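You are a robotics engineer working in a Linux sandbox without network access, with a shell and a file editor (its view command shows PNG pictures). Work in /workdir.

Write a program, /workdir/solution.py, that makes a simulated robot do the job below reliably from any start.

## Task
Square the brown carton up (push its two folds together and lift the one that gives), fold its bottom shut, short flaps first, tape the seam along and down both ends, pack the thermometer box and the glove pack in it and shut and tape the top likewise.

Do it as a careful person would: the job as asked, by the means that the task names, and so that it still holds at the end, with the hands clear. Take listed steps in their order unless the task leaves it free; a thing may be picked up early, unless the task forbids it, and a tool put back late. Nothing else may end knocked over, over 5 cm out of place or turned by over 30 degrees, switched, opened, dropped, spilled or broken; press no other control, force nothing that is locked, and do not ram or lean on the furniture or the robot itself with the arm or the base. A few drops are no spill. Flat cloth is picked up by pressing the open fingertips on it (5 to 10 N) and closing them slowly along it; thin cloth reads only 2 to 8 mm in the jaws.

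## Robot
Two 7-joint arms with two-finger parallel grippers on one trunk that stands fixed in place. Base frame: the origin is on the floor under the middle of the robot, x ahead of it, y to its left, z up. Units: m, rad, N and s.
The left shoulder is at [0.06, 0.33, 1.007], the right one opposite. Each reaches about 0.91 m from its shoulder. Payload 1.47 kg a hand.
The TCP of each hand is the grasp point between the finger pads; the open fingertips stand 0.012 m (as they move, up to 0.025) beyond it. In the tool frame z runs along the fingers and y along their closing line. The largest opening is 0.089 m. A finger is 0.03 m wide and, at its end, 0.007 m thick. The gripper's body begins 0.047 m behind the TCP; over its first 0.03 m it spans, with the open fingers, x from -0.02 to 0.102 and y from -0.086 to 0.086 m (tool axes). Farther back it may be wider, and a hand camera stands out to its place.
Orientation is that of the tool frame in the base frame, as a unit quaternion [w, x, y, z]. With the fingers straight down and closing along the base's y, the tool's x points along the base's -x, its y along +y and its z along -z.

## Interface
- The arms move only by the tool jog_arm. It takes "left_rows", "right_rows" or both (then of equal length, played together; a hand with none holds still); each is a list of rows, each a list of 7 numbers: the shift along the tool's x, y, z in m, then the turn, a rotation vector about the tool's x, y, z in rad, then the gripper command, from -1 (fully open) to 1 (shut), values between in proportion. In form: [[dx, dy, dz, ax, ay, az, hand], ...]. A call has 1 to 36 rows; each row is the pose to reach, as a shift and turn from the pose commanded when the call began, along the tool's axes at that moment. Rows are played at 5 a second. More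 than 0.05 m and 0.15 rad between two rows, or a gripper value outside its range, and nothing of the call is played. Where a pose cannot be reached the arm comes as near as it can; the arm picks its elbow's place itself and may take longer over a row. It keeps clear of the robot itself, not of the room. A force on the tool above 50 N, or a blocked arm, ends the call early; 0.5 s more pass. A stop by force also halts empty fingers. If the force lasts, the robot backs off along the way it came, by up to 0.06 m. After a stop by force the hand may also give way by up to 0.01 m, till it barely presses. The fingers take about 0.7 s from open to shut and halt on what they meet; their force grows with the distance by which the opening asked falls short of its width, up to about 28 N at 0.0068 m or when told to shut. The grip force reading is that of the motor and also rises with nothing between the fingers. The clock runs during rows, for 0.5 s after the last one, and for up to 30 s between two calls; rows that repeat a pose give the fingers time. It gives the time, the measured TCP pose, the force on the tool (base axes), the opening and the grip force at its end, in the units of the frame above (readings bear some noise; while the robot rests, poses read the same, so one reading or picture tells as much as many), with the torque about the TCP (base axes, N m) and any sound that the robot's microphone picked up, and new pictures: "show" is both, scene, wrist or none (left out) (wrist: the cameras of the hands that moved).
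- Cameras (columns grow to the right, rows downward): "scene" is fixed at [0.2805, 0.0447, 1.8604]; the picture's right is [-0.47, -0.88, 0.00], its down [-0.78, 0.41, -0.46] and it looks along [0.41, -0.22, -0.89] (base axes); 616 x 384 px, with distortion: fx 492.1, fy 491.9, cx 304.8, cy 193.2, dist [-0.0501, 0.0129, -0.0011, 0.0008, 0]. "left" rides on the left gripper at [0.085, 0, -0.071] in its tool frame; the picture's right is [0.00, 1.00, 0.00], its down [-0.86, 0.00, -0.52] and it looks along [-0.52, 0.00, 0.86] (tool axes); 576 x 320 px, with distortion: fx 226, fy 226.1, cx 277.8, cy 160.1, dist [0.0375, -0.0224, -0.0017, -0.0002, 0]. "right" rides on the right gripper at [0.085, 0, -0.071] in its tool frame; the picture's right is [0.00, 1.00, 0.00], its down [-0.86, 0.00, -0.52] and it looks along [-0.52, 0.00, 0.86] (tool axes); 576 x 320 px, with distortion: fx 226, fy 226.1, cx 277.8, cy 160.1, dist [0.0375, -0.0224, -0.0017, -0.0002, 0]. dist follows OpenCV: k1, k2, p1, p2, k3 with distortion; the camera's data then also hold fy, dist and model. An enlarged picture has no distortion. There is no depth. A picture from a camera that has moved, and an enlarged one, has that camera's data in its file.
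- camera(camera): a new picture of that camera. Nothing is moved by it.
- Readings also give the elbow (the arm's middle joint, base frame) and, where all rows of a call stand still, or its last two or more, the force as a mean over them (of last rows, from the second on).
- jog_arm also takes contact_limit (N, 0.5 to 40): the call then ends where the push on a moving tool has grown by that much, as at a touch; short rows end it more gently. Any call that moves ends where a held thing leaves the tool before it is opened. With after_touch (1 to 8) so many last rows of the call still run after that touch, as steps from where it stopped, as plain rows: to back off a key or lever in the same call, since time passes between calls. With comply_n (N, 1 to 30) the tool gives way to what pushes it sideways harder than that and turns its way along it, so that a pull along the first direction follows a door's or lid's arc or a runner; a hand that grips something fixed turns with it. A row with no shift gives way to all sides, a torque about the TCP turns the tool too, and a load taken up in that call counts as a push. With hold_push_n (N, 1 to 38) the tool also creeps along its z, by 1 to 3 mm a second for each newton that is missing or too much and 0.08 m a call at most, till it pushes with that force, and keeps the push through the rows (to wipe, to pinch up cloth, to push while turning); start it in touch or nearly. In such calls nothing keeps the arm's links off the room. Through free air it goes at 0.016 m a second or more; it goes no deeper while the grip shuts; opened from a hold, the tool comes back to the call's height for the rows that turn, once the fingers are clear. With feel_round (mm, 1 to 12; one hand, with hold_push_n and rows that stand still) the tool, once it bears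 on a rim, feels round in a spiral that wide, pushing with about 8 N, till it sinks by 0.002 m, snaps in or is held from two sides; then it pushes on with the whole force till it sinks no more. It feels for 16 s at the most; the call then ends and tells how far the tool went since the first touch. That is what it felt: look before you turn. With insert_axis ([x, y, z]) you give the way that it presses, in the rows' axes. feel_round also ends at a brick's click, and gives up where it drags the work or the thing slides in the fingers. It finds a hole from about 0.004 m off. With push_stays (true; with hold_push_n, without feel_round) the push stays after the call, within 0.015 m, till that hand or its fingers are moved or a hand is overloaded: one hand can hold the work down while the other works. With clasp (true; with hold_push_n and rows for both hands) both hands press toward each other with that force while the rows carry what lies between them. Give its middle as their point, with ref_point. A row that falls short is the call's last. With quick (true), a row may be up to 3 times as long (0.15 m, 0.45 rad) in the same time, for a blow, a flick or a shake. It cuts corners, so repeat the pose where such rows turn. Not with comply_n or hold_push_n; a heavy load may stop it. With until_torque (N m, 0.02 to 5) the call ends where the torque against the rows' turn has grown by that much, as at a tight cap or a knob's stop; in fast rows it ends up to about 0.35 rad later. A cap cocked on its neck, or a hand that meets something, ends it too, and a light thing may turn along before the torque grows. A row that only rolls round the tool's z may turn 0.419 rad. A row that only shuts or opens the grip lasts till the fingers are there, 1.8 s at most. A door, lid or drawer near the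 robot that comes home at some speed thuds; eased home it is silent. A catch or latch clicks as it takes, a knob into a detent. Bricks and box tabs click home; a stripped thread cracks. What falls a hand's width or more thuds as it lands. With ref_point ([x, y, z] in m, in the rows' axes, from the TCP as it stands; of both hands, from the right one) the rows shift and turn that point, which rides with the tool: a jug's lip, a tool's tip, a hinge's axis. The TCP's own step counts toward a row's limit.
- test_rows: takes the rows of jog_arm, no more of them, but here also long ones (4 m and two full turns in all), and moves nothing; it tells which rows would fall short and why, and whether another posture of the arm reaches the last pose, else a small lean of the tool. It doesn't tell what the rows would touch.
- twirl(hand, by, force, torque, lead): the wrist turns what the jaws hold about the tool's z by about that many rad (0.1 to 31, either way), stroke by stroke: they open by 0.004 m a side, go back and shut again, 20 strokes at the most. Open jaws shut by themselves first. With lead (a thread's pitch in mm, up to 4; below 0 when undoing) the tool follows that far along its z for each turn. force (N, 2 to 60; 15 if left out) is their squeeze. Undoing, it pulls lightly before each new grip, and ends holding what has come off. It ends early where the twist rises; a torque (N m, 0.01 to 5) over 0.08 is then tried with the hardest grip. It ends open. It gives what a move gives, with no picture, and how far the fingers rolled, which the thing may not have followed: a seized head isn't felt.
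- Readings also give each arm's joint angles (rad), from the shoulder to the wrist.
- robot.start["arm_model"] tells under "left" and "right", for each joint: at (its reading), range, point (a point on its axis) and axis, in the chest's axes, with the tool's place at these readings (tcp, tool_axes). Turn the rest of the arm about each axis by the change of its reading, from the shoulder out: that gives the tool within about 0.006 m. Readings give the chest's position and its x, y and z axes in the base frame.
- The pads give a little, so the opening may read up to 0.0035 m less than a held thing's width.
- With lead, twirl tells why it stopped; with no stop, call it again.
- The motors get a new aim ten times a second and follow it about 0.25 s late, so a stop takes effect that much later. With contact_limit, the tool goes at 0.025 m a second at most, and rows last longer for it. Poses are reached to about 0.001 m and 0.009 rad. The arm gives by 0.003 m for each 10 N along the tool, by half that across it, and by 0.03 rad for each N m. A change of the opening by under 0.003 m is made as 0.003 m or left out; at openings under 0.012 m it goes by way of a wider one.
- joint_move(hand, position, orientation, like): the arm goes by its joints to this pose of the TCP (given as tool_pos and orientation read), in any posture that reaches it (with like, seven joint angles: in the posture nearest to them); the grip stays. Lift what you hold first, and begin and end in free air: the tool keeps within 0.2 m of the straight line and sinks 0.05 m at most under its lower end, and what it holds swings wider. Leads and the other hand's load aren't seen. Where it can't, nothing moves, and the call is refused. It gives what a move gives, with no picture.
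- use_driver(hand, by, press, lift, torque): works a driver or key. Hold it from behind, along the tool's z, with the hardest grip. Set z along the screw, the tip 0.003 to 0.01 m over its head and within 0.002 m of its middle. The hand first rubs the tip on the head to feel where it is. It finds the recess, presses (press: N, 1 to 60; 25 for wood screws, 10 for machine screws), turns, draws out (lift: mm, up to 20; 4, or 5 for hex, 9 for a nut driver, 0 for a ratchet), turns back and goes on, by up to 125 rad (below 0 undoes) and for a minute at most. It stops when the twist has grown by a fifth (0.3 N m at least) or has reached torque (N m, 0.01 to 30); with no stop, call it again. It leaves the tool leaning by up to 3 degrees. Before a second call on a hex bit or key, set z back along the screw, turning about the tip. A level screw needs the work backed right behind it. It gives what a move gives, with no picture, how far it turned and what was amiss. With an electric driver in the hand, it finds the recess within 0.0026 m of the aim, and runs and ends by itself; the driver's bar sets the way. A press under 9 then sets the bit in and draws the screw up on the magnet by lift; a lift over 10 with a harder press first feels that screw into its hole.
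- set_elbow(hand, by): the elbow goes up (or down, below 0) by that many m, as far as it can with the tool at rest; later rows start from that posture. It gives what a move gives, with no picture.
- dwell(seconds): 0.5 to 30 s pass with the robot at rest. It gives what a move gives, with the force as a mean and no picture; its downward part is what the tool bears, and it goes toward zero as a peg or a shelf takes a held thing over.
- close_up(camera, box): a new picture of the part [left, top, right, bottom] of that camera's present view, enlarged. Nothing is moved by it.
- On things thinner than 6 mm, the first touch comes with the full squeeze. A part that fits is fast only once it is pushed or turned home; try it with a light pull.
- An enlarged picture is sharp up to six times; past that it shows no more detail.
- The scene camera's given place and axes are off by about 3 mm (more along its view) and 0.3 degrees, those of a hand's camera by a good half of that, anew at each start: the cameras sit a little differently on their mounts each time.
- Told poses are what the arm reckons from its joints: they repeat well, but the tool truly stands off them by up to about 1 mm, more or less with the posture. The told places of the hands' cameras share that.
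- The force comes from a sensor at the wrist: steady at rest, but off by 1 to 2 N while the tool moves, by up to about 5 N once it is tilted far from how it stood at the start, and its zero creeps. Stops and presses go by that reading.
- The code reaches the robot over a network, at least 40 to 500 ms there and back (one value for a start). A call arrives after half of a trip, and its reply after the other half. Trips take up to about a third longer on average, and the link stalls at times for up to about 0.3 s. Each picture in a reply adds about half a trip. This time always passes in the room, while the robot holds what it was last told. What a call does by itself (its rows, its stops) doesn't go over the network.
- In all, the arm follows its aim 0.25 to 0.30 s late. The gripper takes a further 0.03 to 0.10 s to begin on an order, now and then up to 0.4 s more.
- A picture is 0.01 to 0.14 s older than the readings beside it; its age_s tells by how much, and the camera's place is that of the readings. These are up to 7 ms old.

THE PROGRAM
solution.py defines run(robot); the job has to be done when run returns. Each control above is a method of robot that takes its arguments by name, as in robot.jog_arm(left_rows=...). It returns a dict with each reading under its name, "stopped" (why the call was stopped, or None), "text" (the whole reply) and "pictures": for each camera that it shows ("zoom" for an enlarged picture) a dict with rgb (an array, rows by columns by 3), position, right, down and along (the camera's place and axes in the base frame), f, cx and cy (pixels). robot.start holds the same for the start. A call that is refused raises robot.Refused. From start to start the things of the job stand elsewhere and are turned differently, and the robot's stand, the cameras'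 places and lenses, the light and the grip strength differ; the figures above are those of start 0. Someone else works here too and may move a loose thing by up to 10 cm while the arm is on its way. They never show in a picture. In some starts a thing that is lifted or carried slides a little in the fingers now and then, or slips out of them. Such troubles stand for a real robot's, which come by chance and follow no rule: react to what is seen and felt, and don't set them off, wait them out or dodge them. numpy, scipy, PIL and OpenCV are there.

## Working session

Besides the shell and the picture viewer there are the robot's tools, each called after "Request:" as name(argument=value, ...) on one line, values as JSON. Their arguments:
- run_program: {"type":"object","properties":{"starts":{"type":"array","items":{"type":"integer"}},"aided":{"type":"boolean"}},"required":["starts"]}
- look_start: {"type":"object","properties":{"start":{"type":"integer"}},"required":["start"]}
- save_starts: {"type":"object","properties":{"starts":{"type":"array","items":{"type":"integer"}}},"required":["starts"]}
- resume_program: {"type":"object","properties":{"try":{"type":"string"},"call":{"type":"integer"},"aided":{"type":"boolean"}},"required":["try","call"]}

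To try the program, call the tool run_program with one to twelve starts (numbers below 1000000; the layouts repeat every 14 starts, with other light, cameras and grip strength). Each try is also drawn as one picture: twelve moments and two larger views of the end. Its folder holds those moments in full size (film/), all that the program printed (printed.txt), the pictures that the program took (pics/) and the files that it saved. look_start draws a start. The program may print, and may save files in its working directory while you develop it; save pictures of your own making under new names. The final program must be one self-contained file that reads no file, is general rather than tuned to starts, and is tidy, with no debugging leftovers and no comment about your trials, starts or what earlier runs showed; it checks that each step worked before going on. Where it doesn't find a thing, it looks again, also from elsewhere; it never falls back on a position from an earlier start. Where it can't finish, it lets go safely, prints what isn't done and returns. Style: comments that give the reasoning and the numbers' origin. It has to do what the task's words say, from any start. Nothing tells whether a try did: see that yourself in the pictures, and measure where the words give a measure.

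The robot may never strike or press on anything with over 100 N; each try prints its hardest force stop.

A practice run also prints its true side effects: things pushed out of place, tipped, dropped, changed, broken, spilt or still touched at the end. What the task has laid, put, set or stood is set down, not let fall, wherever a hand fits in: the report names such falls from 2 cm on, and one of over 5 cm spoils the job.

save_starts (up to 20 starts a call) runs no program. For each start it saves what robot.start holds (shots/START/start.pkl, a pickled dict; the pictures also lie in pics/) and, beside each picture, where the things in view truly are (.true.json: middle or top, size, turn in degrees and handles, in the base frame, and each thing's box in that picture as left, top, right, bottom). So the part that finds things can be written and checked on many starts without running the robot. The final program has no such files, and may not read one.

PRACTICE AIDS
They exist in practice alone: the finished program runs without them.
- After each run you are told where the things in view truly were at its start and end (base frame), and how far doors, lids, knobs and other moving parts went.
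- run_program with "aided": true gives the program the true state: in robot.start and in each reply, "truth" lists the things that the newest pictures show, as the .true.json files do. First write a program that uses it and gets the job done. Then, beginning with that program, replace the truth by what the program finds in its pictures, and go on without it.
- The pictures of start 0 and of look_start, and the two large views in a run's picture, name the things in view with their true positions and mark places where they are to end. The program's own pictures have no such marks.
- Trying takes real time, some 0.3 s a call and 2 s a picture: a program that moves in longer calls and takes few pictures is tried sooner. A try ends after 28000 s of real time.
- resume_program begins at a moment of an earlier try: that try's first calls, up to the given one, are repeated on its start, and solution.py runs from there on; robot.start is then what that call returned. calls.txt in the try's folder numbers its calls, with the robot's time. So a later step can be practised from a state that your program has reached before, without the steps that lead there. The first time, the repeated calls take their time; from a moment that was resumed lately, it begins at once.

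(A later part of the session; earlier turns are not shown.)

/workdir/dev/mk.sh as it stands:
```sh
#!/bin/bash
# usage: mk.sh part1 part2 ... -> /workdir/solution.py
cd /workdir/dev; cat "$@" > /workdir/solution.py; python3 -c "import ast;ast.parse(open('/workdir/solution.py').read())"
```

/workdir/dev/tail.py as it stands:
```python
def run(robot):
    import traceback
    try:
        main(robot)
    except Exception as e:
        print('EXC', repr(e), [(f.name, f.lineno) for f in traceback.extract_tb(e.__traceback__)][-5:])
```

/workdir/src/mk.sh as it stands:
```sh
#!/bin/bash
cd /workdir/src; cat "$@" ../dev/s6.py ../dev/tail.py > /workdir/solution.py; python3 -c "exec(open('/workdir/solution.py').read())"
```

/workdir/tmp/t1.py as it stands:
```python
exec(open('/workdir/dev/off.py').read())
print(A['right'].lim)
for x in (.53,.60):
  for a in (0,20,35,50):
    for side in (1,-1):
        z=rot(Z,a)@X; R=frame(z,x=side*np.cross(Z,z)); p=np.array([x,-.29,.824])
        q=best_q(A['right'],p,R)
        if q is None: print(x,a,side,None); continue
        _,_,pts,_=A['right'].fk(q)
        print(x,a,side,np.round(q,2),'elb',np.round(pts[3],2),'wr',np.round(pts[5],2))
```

```bash
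cd /workdir; cat mk.sh; cat src/a_core.py
```

```text
from typing import NamedTuple

import cv2
import numpy as np
from scipy.spatial.transform import Rotation

X, Y, Z = np.eye(3)
TABLE = 0.72
OPEN, SHUT = 0.0887, 0.0


class Trouble(Exception):
    """A step did not work."""


def unit(v):
    return np.asarray(v, float) / np.linalg.norm(v)


def turn(axis, degrees):
    return Rotation.from_rotvec(unit(axis) * np.radians(degrees)).as_matrix()


def rotvec(R):
    return cv2.Rodrigues(R)[0].ravel()


def heading(degrees):
    return turn(Z, degrees) @ X


def frame(z, x):
    z = unit(z)
    x = unit(x - z * (z @ x))
    return np.column_stack([x, np.cross(z, x), z])


def leaning(toward, degrees, camera):
    a = np.radians(degrees)
    return frame(-Z * np.cos(a) - unit(toward) * np.sin(a), camera)


def corners(xs, ys, zs):
    return np.array([(x, y, z) for x in xs for y in ys for z in zs], float)


class Pose(NamedTuple):
    p: np.ndarray
    R: np.ndarray

    def __add__(self, shift):
        return Pose(self.p + shift, self.R)

    def __sub__(self, shift):
        return Pose(self.p - shift, self.R)

    def back(self, distance):
        return self - distance * self.R[:, 2]

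    def about(self, centre, axis, degrees):
        Q = turn(axis, degrees)
        return Pose(centre + Q @ (self.p - centre), Q @ self.R)

    def toward(self, other, share):
        return Pose(self.p + share * (other.p - self.p),
                    self.R @ cv2.Rodrigues(share * rotvec(self.R.T @ other.R))[0])

    def apart(self, other):
        return np.linalg.norm(other.p - self.p), np.linalg.norm(rotvec(self.R.T @ other.R))

    def carry(self, points):
        return self.p + np.asarray(points) @ self.R.T


def put(point, R, on):
    """The tool pose with axes R that brings the tool's own point `point` to the place `on`."""
    return Pose(on - R @ np.asarray(point, float), R)


def tip(opening):
    """How far the fingertips stand beyond the TCP."""
    return float(np.interp(opening, [0, 0.03, 0.045, 0.06, 0.075, OPEN], [0.0245, 0.0245, 0.023, 0.0208, 0.017, 0.012]))


def hand_parts(opening):
    half, end = opening / 2, tip(opening)
    knuckle = 0.064 + 0.25 * opening
    parts = [corners((-0.037, 0.037), (-0.05, 0.05), (-0.075, -0.155)),
             corners((0.08, 0.115), (-0.02, 0.02), (-0.07, -0.10)),
             corners((-0.057, -0.03), (-0.017, 0.017), (-0.083, -0.118)),
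             corners((-0.04, 0.04), (-0.04, 0.04), (-0.155, -0.29))]
    for side in (-1, 1):
        parts.append(np.array([(x, side * y, z) for x in (-0.016, 0.016) for y, z in (
            (half, end), (half + 0.007, end), (half + 0.034, end - 0.06), (knuckle, -0.065), (0.0, -0.075), (half, -0.03))]))
    return parts


class Chain:
    NATURAL = np.array([0, 0.3, 0, 1.3, 0, 1.0, 0])

    def __init__(self, start, side):
        model = start['arm_model'][side]
        self.chest = Pose(np.array(start['chest position']), np.array(start['chest axes']).T)
        self.at, self.points = np.array(model['at']), np.array(model['point'])
        self.low, self.high = np.array(model['range']).T
        self.axes = np.array([unit(a) for a in model['axis']])
        self.tool = Pose(np.array(model['tcp']), Rotation.from_matrix(np.array(model['tool_axes']).T).as_matrix())

    def forward(self, q):
        shift, R = self.chest
        points, axes = np.empty((7, 3)), np.empty((7, 3))
        for i, angle in enumerate(q - self.at):
            points[i], axes[i] = R @ self.points[i] + shift, R @ self.axes[i]
            R = R @ cv2.Rodrigues(self.axes[i] * angle)[0]
            shift = points[i] - R @ self.points[i]
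        return Pose(R @ self.tool.p + shift, R @ self.tool.R), points, axes

    def solve(self, pose, q, rounds=60):
        low, high = self.low + 0.1, self.high - 0.1
        q = np.clip(q, low, high)
        for _ in range(rounds):
            now, points, axes = self.forward(q)
            miss = np.r_[pose.p - now.p, 0.25 * rotvec(pose.R @ now.R.T)]
            if miss @ miss < 1e-8:
                return q
            J = np.vstack([np.cross(axes, now.p - points).T, 0.25 * axes.T])
            for _ in range(2):
                step = J.T @ np.linalg.solve(J @ J.T + 1e-4 * np.eye(6), miss)
                stuck = ((q <= low) & (step < 0)) | ((q >= high) & (step > 0))
                if not stuck.any():
                    break
                J[:, stuck] = 0
            q = np.clip(q + step * min(1, 0.4 / (np.abs(step).max() + 1e-9)), low, high)
        return None

    def follow(self, q, poses):
        postures, last = [], self.forward(q)[0]
        for pose in poses:
            distance, angle = last.apart(pose)
            count = int(max(distance / 0.05, angle / 0.2)) + 1
            for k in range(1, count + 1):
                new = self.solve(last.toward(pose, k / count), q, 25)
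                if new is None or np.abs(new - q).max() > 0.8:
                    return None
                q = new
            postures.append(q)
            last = pose
        return np.array(postures)

    def posture(self, poses):
        seeds = self.NATURAL + np.random.default_rng(0).normal(size=(20, 7)) * [0.5, 0.3, 0.5, 0.4, 1.2, 0.6, 1.5]
        best, lowest = None, np.inf
        for seed in seeds:
            q = self.solve(poses[0], seed)
            path = None if q is None else self.follow(q, poses)
            if path is not None:
                cost = np.mean(((path - self.NATURAL) * [1, 1, 1, 0.5, 0.5, 0.5, 0.4]) ** 2)
                if cost < lowest:
                    best, lowest = q, cost
        return best


class Hand:
    def __init__(self, rig, side):
        self.rig, self.side = rig, side
        self.chain = Chain(rig.model, side)
        self.aim = self.pose
        self.opening = SHUT if self.read('grasp_force') > 5 else self.width
        self.zero = np.zeros(3)
        self.load = np.zeros((0, 3))
        out = 1 if side == 'left' else -1
        self.home = Pose(np.array([0.36, out * 0.42, 1.08]), frame(-Z, -X))

    def read(self, name):
        return np.array(self.rig.readings[f'{self.side}_{name}'])

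    @property
    def pose(self):
        w, x, y, z = self.read('orientation')
        return Pose(self.read('tool_pos'), Rotation.from_quat([x, y, z, w]).as_matrix())

    @property
    def width(self):
        return float(self.read('grip_width'))

    @property
    def joints(self):
        return self.read('joint angles')

    @property
    def force(self):
        return self.read('wrist_force') - self.zero

    def tare(self):
        self.zero = self.read('wrist_force')

    def move(self, *poses, **options):
        return self.rig.move({self: poses}, **options)

    def jaws(self, opening):
        self.opening = opening
        self.move(self.aim, rest=3)

    def touch(self, goal, force=3.0):
        """Goes slowly toward goal; tells whether it met something on the way."""
        return self.move(goal, step=0.003, contact_limit=force) is not None

    def press(self, way, force, stiffness=1500.0, most=0.03):
        start = self.aim
        for _ in range(6):
            missing = force + self.force @ way
            if abs(missing) < 0.12 * force:
                return
            goal = self.aim + way * np.clip(missing / stiffness, -0.008, 0.008)
            if (goal.p - start.p) @ way > most:
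                break
            self.move(goal, step=0.003, rest=2)
        raise Trouble(f'the {self.side} hand finds nothing firm to press on')

    def clear(self, poses):
        points = np.vstack(hand_parts(self.opening) + [self.load])
        return all(self.rig.free(pose.carry(points)) for pose in poses)

    def go(self, *poses):
        """Travels by the joints to the first pose, in a posture from which the others can be followed."""
        goal = self.chain.posture(poses)
        if goal is None:
            raise Trouble(f'a place is out of the {self.side} hand\'s reach')
        for vias in self.detours(goal):
            stops = [self.joints, *vias, goal]
            way = [self.chain.forward(a + t * (b - a))[0] for a, b in zip(stops, stops[1:]) for t in np.linspace(0.08, 0.92, 12)]
            if self.clear(way):
                try:
                    for q in vias:
                        self.joint_move(self.chain.forward(q)[0], q)
                    return self.joint_move(poses[0], goal)
                except self.rig.robot.Refused as refusal:
                    note('refused', refusal)
        raise Trouble(f'the {self.side} hand has no free way')

    def detours(self, goal):
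        yield []
        here, there = self.chain.forward(self.joints)[0], self.chain.forward(goal)[0]
        for shift in (0.08 * Z, 0.16 * Z - 0.05 * X, 0.2 * Z - 0.15 * X):
            vias = []
            for share in (0.33, 0.67):
                q = self.joints + share * (goal - self.joints)
                vias.append(self.chain.solve(Pose(here.toward(there, share).p + shift, self.chain.forward(q)[0].R), q))
            if all(q is not None for q in vias):
                yield vias
        yield [self.chain.posture([self.home])]

    def joint_move(self, pose, like):
        x, y, z, w = Rotation.from_matrix(pose.R).as_quat().tolist()
        reply = self.rig.take(self.rig.robot.joint_move(hand=self.side, position=pose.p.tolist(),
                                                        orientation=[w, x, y, z], like=like.tolist()))
        self.aim = self.pose if reply['stopped'] else pose
        if reply['stopped']:
            raise Trouble(reply['stopped'])

    def swing(self, *poses, **options):
        """Carries a load straight to the first pose, turning the tool as the joints would."""
        start, goal = self.joints, self.chain.posture(poses)
        if goal is None:
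            raise Trouble(f'a place is out of the {self.side} hand\'s reach')
        way = [Pose(self.aim.toward(poses[0], t).p, self.chain.forward(start + t * (goal - start))[0].R)
               for t in np.linspace(0, 1, 13)[1:-1]]
        return self.move(*way, poses[0], **options)


class Rig:
    def __init__(self, robot):
        self.robot, self.readings = robot, dict(robot.start)
        self.model = robot.start if 'arm_model' in robot.start else START6
        self.sounds = []
        self.in_the_way = None
        self.left, self.right = Hand(self, 'left'), Hand(self, 'right')

    def take(self, reply):
        self.readings.update(reply)
        self.sounds += (reply.get('heard') or '').replace(',', ' ').split()
        return reply

    def free(self, points):
        x, _, z = points.T
        if np.any((x > 0.44) & (z < TABLE + 0.065)) or np.any((x > 0.9) & (z < 1.02)):
            return False
        return self.in_the_way is None or not self.in_the_way.near(points, 0.015)

    def move(self, goals, step=0.04, rest=0, **options):
        """Moves the hands together through their lists of poses."""
        rows = {hand: [] for hand in goals}
        last = {hand: hand.aim for hand in goals}
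        for k in range(max(map(len, goals.values()))):
            ahead = {hand: poses[min(k, len(poses) - 1)] for hand, poses in goals.items()}
            spans = [last[hand].apart(ahead[hand]) for hand in goals]
            count = max(1, *(int(np.ceil(max(d / step, a / min(0.12, 12 * step)))) for d, a in spans))
            for hand in goals:
                rows[hand] += [last[hand].toward(ahead[hand], i / count) for i in range(1, count + 1)]
            last = ahead
        for hand in goals:
            rows[hand] += [last[hand]] * rest
        for first in range(0, count := len(rows[hand]), 36):
            parts = {hand: poses[first:first + 36] for hand, poses in rows.items()}
            reply = self.take(self.robot.jog_arm(**options, **{
                f'{hand.side}_rows': [[*(hand.aim.R.T @ (pose.p - hand.aim.p)).tolist(),
                                       *rotvec(hand.aim.R.T @ pose.R).tolist(),
                                       max(-1.0, 1 - 2 * hand.opening / OPEN)] for pose in poses]
                for hand, poses in parts.items()}))
            short = [key for key in reply if key.startswith(('left hand', 'right hand'))]
            for hand, poses in parts.items():
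                halted = reply['stopped'] or any(key.startswith(hand.side) for key in short)
                hand.aim = hand.pose if halted else poses[-1]
            if short:
                raise Trouble(f'{short[0]}: {reply[short[0]]}')
            if reply['stopped']:
                if 'contact_limit' not in options:
                    note('STOP', reply['stopped'])
                    if 'left the tool' not in reply['stopped']:
                        raise Trouble(reply['stopped'])
                return reply['stopped']
        return Nonecat: mk.sh: No such file or directory
```

```bash
cd /workdir; cat src/b_things.py src/stub.py src/d_job.py src/t1.py dev/tail.py
```

```text
LENGTH, WIDTH, WALL, FLAP, CARD = 0.2135, 0.1435, 0.101, 0.07, 0.0035
BOTTOM_UP, UPRIGHT = 0.1745, 0.106
WORK_PLACE, WORK_HEADING = np.array([0.61, -0.155, TABLE]), 150.0


class Carton(NamedTuple):
    """The standing carton; s runs along the seam toward the left shoulder, n across it to the right."""
    centre: np.ndarray
    yaw: float
    deck: float
    shut: bool = False

    @property
    def s(self):
        return heading(self.yaw)

    @property
    def n(self):
        return heading(self.yaw + 90)

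    def at(self, s, n, z):
        return self.centre + s * self.s + n * self.n + (self.deck + z) * Z

    def near(self, points, margin):
        d = points - self.centre
        return np.any((np.abs(d @ self.s) < LENGTH / 2 + margin) & (np.abs(d @ self.n) < WIDTH / 2 + margin)
                      & (d @ Z < self.deck + margin + (0 if self.shut else FLAP)))


ROLLER = np.array([0.2352, -0.0326, 0.0])
GUN_GRIP = Pose(np.array([0.045, 0.0, 0.005]), frame(np.array([np.sin(np.radians(36)), 0, -np.cos(np.radians(36))]), X))
PACKS = {'thermometer box': (0.17, 0.056, 0.04), 'glove pack': (0.16, 0.054, 0.038)}


def note(*words):
    print(*[np.round(w, 3) if isinstance(w, (float, np.ndarray)) else w for w in words])


class Eyes:
    def __init__(self, rig):
        self.rig = rig

    def truth(self, cam='scene'):
        self.rig.take(self.rig.robot.camera(camera=cam))
        return self.now()

    def now(self):
        return {t['name'].replace('brown carton ', ''): t for t in self.rig.readings.get('truth') or []}

    def state(self):
        T = self.now(); out = ''
        for n, t in sorted(T.items()):
            if "now" in t and abs(t["now"]) > 1.5 and n not in ("left wall", "back wall") and not ("bottom" in n and T.get("brown carton",{}).get("centre",[0,0,1])[2]<0.8 and t["now"]>89):
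                out += ''.join(w[0] if w not in ('bottom', 'top') else w[0].upper() for w in n.split()[:2]) + '=%.0f ' % t['now']
        if 'brown carton' in T:
            t = T['brown carton']; out += f"F={t['centre']} {t['yaw']} t{t['tilt']}"
        return out

    def carton(self, deck, shut=False):
        T = self.truth(); t = T['brown carton']; yaw = 60 + (t['yaw'] - 60) % 180
        C = np.array(t['centre']) + WIDTH / 2 * heading(yaw + 90)
        if 'back wall' in T: C = (np.array(t['centre']) + T['back wall']['centre']) / 2
        return Carton(np.array([C[0], C[1], TABLE]), yaw, deck, shut)

    def pack(self, name):
        t = self.truth()[name]
        return Pose(np.array([*t['centre'][:2], TABLE]), turn(Z, (t['yaw'] + 90) % 180 - 90))

    def gun(self):
        t = self.truth().get('red tape gun') or self.truth('right')['red tape gun']
        return Pose(np.array(t['handles'][0]), turn(Z, t['yaw']))


class Job:
    def __init__(self, robot):
        self.rig = Rig(robot)
        self.left, self.right = self.rig.left, self.rig.right
        self.eyes = Eyes(self.rig)

    def rep(self, tag, box=None):
        axes = np.eye(3) if box is None else np.array([box.s, box.n, Z])
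        print(tag, *[np.round(axes @ h.force, 1) for h in (self.left, self.right)], self.eyes.state())

    def turn_over(self, box):
        left, right, s, n = self.left, self.right, box.s, box.n
        axis = box.centre + 0.092 * Z
        spindle = put((0, 0, tip(0.02)), frame(-n, s), axis + (WIDTH + CARD) / 2 * n)
        pivot = put((-0.016, 0, tip(SHUT)), frame(0.72 * n - 0.38 * s - 0.58 * Z, -n), axis - (WIDTH + CARD) / 2 * n)
        rise = 0.085 * Z
        rolled = [(spindle + rise).about(axis + rise, n, a) for a in np.linspace(0, 180, 7)]
        right.opening, left.opening = 0.02, SHUT
        right.go(spindle + 0.05 * n + 0.08 * Z, spindle, *rolled, rolled[-1] - rise)
        left.go(pivot - 0.04 * n + 0.08 * Z, pivot, pivot + rise)
        self.rig.move({left: [pivot - 0.02 * n], right: [spindle + 0.02 * n]}, rest=2)
        left.tare(), right.tare()
        squeeze = 0.0
        for _ in range(6):
            clasp = (right.force - left.force) @ n / 2
            if clasp > 9:
                break
            squeeze += min(0.004, (11 - clasp) / 2500)
            self.rig.move({left: [pivot + squeeze * n], right: [spindle - squeeze * n]}, step=0.005, rest=2)
            self.rep(f'clasp {squeeze:.4f}', box)
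        else:
            raise Trouble('the carton is not between the hands')
        self.rig.move({left: [left.aim + rise], right: [right.aim + rise]}, step=0.015, rest=1)
        self.rep('up', box)
        for k in (1, 3, 5):
            right.move(*[pose - squeeze * n for pose in rolled[k:k + 2]], rest=1)
            self.rep('roll', box)
        drop = rise + (2 * 0.092 - BOTTOM_UP) * Z
        self.rig.move({left: [left.aim - drop + 0.01 * Z], right: [right.aim - drop + 0.01 * Z]}, step=0.015, rest=1)
        self.rep('low', box)
        self.rig.move({left: [left.aim - 0.011 * Z], right: [right.aim - 0.011 * Z]}, step=0.003, rest=1)
        self.rep('down', box)
        self.rig.move({left: [left.aim - 0.03 * n], right: [right.aim + 0.03 * n]}, step=0.006)
        self.rig.move({left: [left.aim - 0.02 * n + 0.1 * Z], right: [right.aim + 0.03 * n + 0.1 * Z]})
        self.rep('off', box)

    def placing(self, box, opening, height):
        return put((0, 0, tip(opening)), leaning(box.s, 26, -box.s), box.centre - 0.005 * box.s + height * Z)

    def spread_flaps(self, box):
        left, right, s, n = self.left, self.right, box.s, box.n

        def finger(side, x, z):
            R = leaning(side * n + (0.9 * s if side < 0 else 0 * s), 27 if side < 0 else 17, side * n)
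            return put((0.016, 0, tip(SHUT)), R, box.at(0, side * (WIDTH / 2 + x), z))

        way = ((-0.022, 0.048), (0.0, 0.047), (0.017, 0.043), (0.032, 0.035), (0.043, 0.026))
        left.opening = right.opening = SHUT
        for hand, side in ((left, -1), (right, 1)):
            hand.go(finger(side, -0.022, 0.11) + 0.04 * side * n, *[finger(side, *w) for w in way])
        self.rig.move({left: [finger(-1, -0.022, 0.1), finger(-1, *way[0])], right: [finger(1, -0.022, 0.1), finger(1, *way[0])]}, step=0.02, rest=2)
        left.tare(), right.tare()
        for w in way[1:]:
            self.rig.move({left: [finger(-1, *w)], right: [finger(1, *w)]}, step=0.008, rest=1)
            self.rep(w, box)
        self.rig.move({left: [finger(-1, 0.01, 0.06), finger(-1, 0.02, 0.12)], right: [finger(1, 0.01, 0.06), finger(1, 0.02, 0.12)]}, step=0.015, rest=1)
        self.rep('out', box)
        right.go(right.home)

    def pack(self, name, box, floor):
        left, s = self.left, box.s
        length, width, height = PACKS[name]
        lies = self.eyes.pack(name)
        along = lies.R[:, 0]
        depth = 0.010
        grip = put((0, 0, tip(width)), leaning(-along, 26, along), lies.p + (height - depth) * Z)
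        left.opening = 0.08
        left.go(grip + 0.1 * Z, grip, grip + 0.18 * Z)
        left.move(grip + 0.04 * Z, grip, step=0.02)
        left.jaws(SHUT)
        inside = self.placing(box, width, floor + height - depth)
        above = inside + (UPRIGHT + FLAP + 0.02 - floor) * Z
        left.move(grip + (above.p[2] - grip.p[2]) * Z, step=0.025)
        left.move(above, step=0.025, rest=2)
        left.tare()
        for gap in (0.011,) if floor < 0.02 else (0.0,):
            left.move(inside + gap * Z, step=0.008, rest=2)
            self.rep(f'gap {gap} {left.pose.p[2]-inside.p[2]:.3f}', box)
        left.jaws(width + 0.006)
        self.rep('open', box)
        left.move(inside + 0.032 * Z, step=0.008)
        left.jaws(0.02)
        left.move(above, step=0.02)
        self.rep('out', box)
        note(self.eyes.truth('left').get(name)['centre'])

    def fold_short_flaps(self, box):
        left, right, s, n = self.left, self.right, box.s, box.n

        def near(x, z):
            return put((0, 0, tip(SHUT)), leaning(s, 55, -n), box.at(LENGTH / 2 - x, 0.024, z - 0.005))

        def far(x, z):
            return put((0, -OPEN / 2, tip(OPEN)), frame(-Z, n), box.at(x - LENGTH / 2, 0.024, z - 0.005))

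        left.opening, right.opening = SHUT, OPEN
        left.go(near(-0.05, 0.09), near(-0.03, 0.05), near(0.03, 0))
        right.go(far(-0.02, 0.1), far(-0.02, 0.05), far(0.06, 0))
        self.rig.move({left: [near(-0.026, 0.05)], right: [far(-0.02, 0.05)]}, step=0.02, rest=2)
        left.tare(), right.tare()
        self.rig.move({left: [near(*w) for w in ((-0.006, 0.05), (0.01, 0.045), (0.025, 0.034))],
                       right: [far(*w) for w in ((0.0, 0.048), (0.015, 0.042), (0.03, 0.03))]}, step=0.008, rest=1)
        self.rep('45', box)
        left.move(near(0.032, 0.018), near(0.033, 0.0), step=0.008, rest=1)
        self.rep('near', box)
        right.move(far(0.042, 0.016), far(0.054, 0.005), far(0.06, -0.006), step=0.008, rest=1)
        self.rep('far', box)
        left.move(near(0.02, 0.02), near(-0.05, 0.09), step=0.015, rest=1)
        self.rep('held', box)

    def fold_long_flaps(self, box, flare):
        left, right, s, n = self.left, self.right, box.s, box.n
        hinge = box.at(0, -WIDTH / 2, -0.001)

        def pinch(angle):
            return Pose(hinge + 0.085 * s + 0.047 * Z, leaning(s, 70, s)).about(hinge, -s, angle)

        def push(x, z):
            R = leaning(n - 0.7 * s, 25, n)
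            return put((0, 0, tip(SHUT)), frame(R[:, 2], np.cross(s, R[:, 2])), box.at(-0.03, WIDTH / 2 - x, z))

        def hold(across, z):
            return put((0.016, 0, tip(0.04)), leaning(s, 30, s), box.at(0.07, across, z))

        arc = [pinch(a) for a in np.linspace(-flare, 70, 9)]
        left.opening = 0.04
        left.go(arc[0].back(0.08), *arc)
        left.move(arc[0], step=0.015)
        left.jaws(SHUT)
        self.rep(f'pinch {left.width}', box)
        left.move(*arc[1:], step=0.008, rest=1)
        self.rep('front', box)
        right.move(right.aim + 0.05 * Z, step=0.015)
        right.opening = SHUT
        right.move(right.aim + 0.05 * Z, push(-0.06, 0.11), push(-0.055, 0.055), rest=1)
        right.tare()
        right.move(*[push(*w) for w in ((-0.02, 0.055), (-0.005, 0.052), (0.01, 0.044), (0.02, 0.034), (0.03, 0.022),
                                        (0.038, 0.012), (0.042, 0.006))], step=0.008, rest=1)
        self.rep('back', box)
        left.move(pinch(55), pinch(40), step=0.008)
        left.jaws(0.025)
        left.move(left.aim.back(0.07), step=0.02)
        self.rep('let go', box)
        left.opening = 0.04
        left.move(hold(-0.03, 0.085) + 0.04 * s, hold(-0.022, 0.065), rest=2)
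        left.tare()
        left.move(hold(-0.016, 0.04), hold(-0.008, 0.02), hold(0, 0.002), step=0.008, rest=2)
        left.press(-Z, 14)
        self.rep('hold', box)
        right.move(push(0.03, 0.03), push(-0.03, 0.1), step=0.015)
        self.rep('off', box)
        self.rig.in_the_way = box._replace(shut=True)

    def fetch_gun(self):
        right = self.right
        lies = self.eyes.gun()
        grip = Pose(lies.carry(GUN_GRIP.p), lies.R @ GUN_GRIP.R)
        right.opening = 0.05
        right.go(grip + 0.15 * Z, grip)
        right.move(grip + 0.05 * Z, grip, step=0.02)
        right.jaws(SHUT)
        right.move(grip + 0.15 * Z, step=0.02, rest=2)
        return grip

    def return_gun(self, grip):
        right = self.right
        right.swing(grip + 0.15 * Z, grip)
        right.move(grip + 0.025 * Z, step=0.02)
        right.touch(grip - 0.01 * Z, 3.5)
        right.jaws(0.05)
        right.move(grip + 0.15 * Z, step=0.03)

    def tape(self, box):
        left, right, s, n = self.left, self.right, box.s, box.n
        held = GUN_GRIP
        end = (LENGTH + CARD) / 2 + 0.012

        def gun(x, z, tilt):
            nose = -s * np.cos(np.radians(tilt)) - Z * np.sin(np.radians(tilt))
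            axes = np.column_stack([nose, np.cross(n, nose), n])
            return Pose(box.at(x, 0, z) + axes @ (held.p - ROLLER), axes @ held.R)

        def gun_rep(tag):
            t = self.eyes.truth('right').get('red tape gun'); P = right.pose
            note(tag, (np.array(t['handles'][0]) - P.p) @ P.R, (np.array(t['centre']) - P.p) @ P.R, 'want', -held.p @ held.R, (np.array([.095, .018, 0]) - held.p) @ held.R)

        def heard(tag):
            self.rep(f"{tag} {' '.join(self.rig.sounds)}", box); self.rig.sounds = []

        gun_rep('lifted')
        start = gun(-end - 0.02, -0.056, 88)
        right.swing(start + 0.15 * n + 0.03 * Z, start, gun(-end, 0.012, 88), gun(0, 0.012, 88), gun(end, 0.012, 42), gun(end, -0.056, 42))
        right.move(start, step=0.025, rest=2)
        right.tare()
        gun_rep('upright')
        right.touch(gun(-end + 0.015, -0.056, 88), 2.0)
        right.press(s, 5.5, 700)
        first = (right.aim.p - gun(0, -0.056, 88).p) @ s
        heard(f'wall {first:.4f}')
        right.move(gun(first, 0.0, 88), gun(first + 0.003, 0.005, 88), gun(first + 0.012, 0.007, 88), gun(first + 0.03, 0.007, 88), step=0.005, rest=2)
        right.press(-Z, 8)
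        top = (right.aim.p - gun(0, 0, 88).p) @ Z
        heard(f'top {top:.4f}')
        right.move(gun(0.0, top, 88), step=0.008)
        heard('half')
        out = unit(0.8 * s - n)
        side = put((0.016, 0, tip(SHUT)), leaning(out, 35, out), box.at(0.04, -0.06, 0))
        left.move(left.aim + 0.025 * Z, step=0.008)
        left.opening = SHUT
        left.move(side + 0.03 * Z + 0.02 * s, side + 0.015 * Z, rest=2)
        left.tare()
        left.move(side - 0.004 * Z, step=0.004, rest=2)
        left.press(-Z, 18, 2200)
        heard('side')
        last = first + 2 * (end - 0.007)
        right.move(gun(0.03, top, 80), gun(0.06, top, 60), gun(0.09, top, 42), gun(last - 0.008, top, 42), step=0.006, rest=2)
        right.zero = right.zero + (right.force @ s) * s
        heard('seam')
        right.move(gun(last - 0.002, top - 0.004, 42), gun(last, -0.008, 42), gun(last, -0.018, 42), step=0.004, rest=2)
        heard('edge')
        right.press(-s, 5.5, 700)
        last = (right.aim.p - gun(0, 0, 42).p) @ s
        right.move(gun(last, -0.053, 42), step=0.005, rest=1)
        heard(f'down {last:.4f}')
        right.move(gun(last + 0.003, -0.053, 56), step=0.004, rest=1)
        heard('cut')
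        right.move(gun(end + 0.025, -0.05, 56), step=0.008)
        right.move(gun(end + 0.03, 0.05, 70), gun(0.05, 0.06, 88) + 0.1 * n)
        heard('away')
        left.move(side + 0.03 * Z, side + 0.07 * Z + 0.06 * out, step=0.015)
def main(robot):
    j=Job(robot); L,R=j.left,j.right
    L.aim=L.aim-0.007*Z
    box=j.eyes.carton(UPRIGHT,True); j.rig.in_the_way=box
    grip=j.fetch_gun()
    j.tape(box)
    L.go(L.home)
    j.return_gun(grip)
    note(j.eyes.truth('right').get('red tape gun'))
    R.go(R.home)
    robot.close_up(camera='scene',box=[230,140,420,290])
def run(robot):
    import traceback
    try:
        main(robot)
    except Exception as e:
        print('EXC', repr(e), [(f.name, f.lineno) for f in traceback.extract_tb(e.__traceback__)][-5:])
```

```bash
cd /workdir; cat src/mk.sh; ls runs | tail -8; ls runs/042_start6 runs/042_start6/*; cat runs/042_start6/printed.txt; cat runs/042_start6/calls.txt | tail -50
```

```text
#!/bin/bash
cd /workdir/src; cat "$@" ../dev/s6.py ../dev/tail.py > /workdir/solution.py; python3 -c "exec(open('/workdir/solution.py').read())"
035_start6
036_start6
037_start6
038_start6
039_start6
040_start6
041_start6
042_start6
runs/042_start6/calls.txt
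runs/042_start6/film.png
runs/042_start6/printed.txt
runs/042_start6/solution.py

runs/042_start6:
calls.txt
film
film.png
pics
printed.txt
solution.py

runs/042_start6/film:
00_472s.png
01_498s.png
02_525s.png
03_525s.png
04_553s.png
05_587s.png
06_618s.png
07_628s.png
08_628s.png
09_628s.png
10_664s.png
11_672s.png

runs/042_start6/pics:
345_scene.json
345_scene.png
346_scene.json
346_scene.png
351_right.json
351_right.png
354_right.json
354_right.png
lifted [-0.041  0.    -0.022] [ 0.035 -0.018  0.034] want [-0.039  0.    -0.022] [ 0.038 -0.018  0.033]
upright [-0.039 -0.    -0.022] [ 0.036 -0.017  0.033] want [-0.039  0.    -0.022] [ 0.038 -0.018  0.033]
wall -0.1093 rip [ 2.1 -1.3  6.2] [-5.2  0.2  0.1] bT=85 fT=86 lT=90 rT=90 rw=92 F=[0.625, -0.057, 0.772] -18.0 t90
top 0.0070 snap rip rip rip [ 0.2 -0.3  2.6] [-0.5  0.3  7.6] bT=90 fT=90 lT=90 rT=90 rw=92 F=[0.623, -0.055, 0.772] -18.0 t90
half rip rip [-0.  -0.2  2.4] [-0.5  0.2  7.6] bT=90 fT=90 lT=90 rT=90 rw=92 F=[0.623, -0.055, 0.772] -18.0 t90
EXC Trouble('left hand out of reach, approached as far as the arm can: row 9 (row 9: joint 7 at its end (1 is at the shoulder); short by 0.019 m and 0.017 rad)') [('run', 653), ('main', 643), ('tape', 617), ('move', 198), ('move', 315)]
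248 548.4 s jog_arm
249 553.5 s jog_arm
250 555.4 s jog_arm
251 557.2 s jog_arm
252 559.3 s jog_arm
253 561.4 s jog_arm
254 561.7 s camera
255 562.1 s camera
256 565.4 s joint_move
257 568.1 s joint_move
258 570.0 s jog_arm
259 572.9 s jog_arm
260 575.1 s jog_arm
261 577.8 s jog_arm
262 580.6 s jog_arm
263 586.6 s joint_move
264 588.7 s jog_arm
265 590.7 s jog_arm
266 596.6 s jog_arm
267 598.2 s jog_arm
268 600.9 s jog_arm
269 605.4 s jog_arm
270 607.5 s jog_arm
271 609.4 s jog_arm
272 611.2 s jog_arm
273 614.6 s jog_arm
274 617.9 s jog_arm
275 619.5 s jog_arm
276 621.2 s jog_arm
277 622.9 s jog_arm
278 624.4 s jog_arm
279 627.2 s jog_arm
280 627.5 s camera
281 628.0 s camera
282 632.9 s joint_move
283 635.5 s jog_arm
284 637.6 s jog_arm
285 640.4 s jog_arm
286 640.7 s camera
287 647.8 s jog_arm
288 650.5 s jog_arm
289 650.8 s camera
290 653.6 s jog_arm
291 655.4 s jog_arm
292 656.9 s jog_arm
293 658.4 s jog_arm
294 663.6 s jog_arm
295 666.5 s jog_arm
296 668.2 s jog_arm
297 671.7 s jog_arm
```

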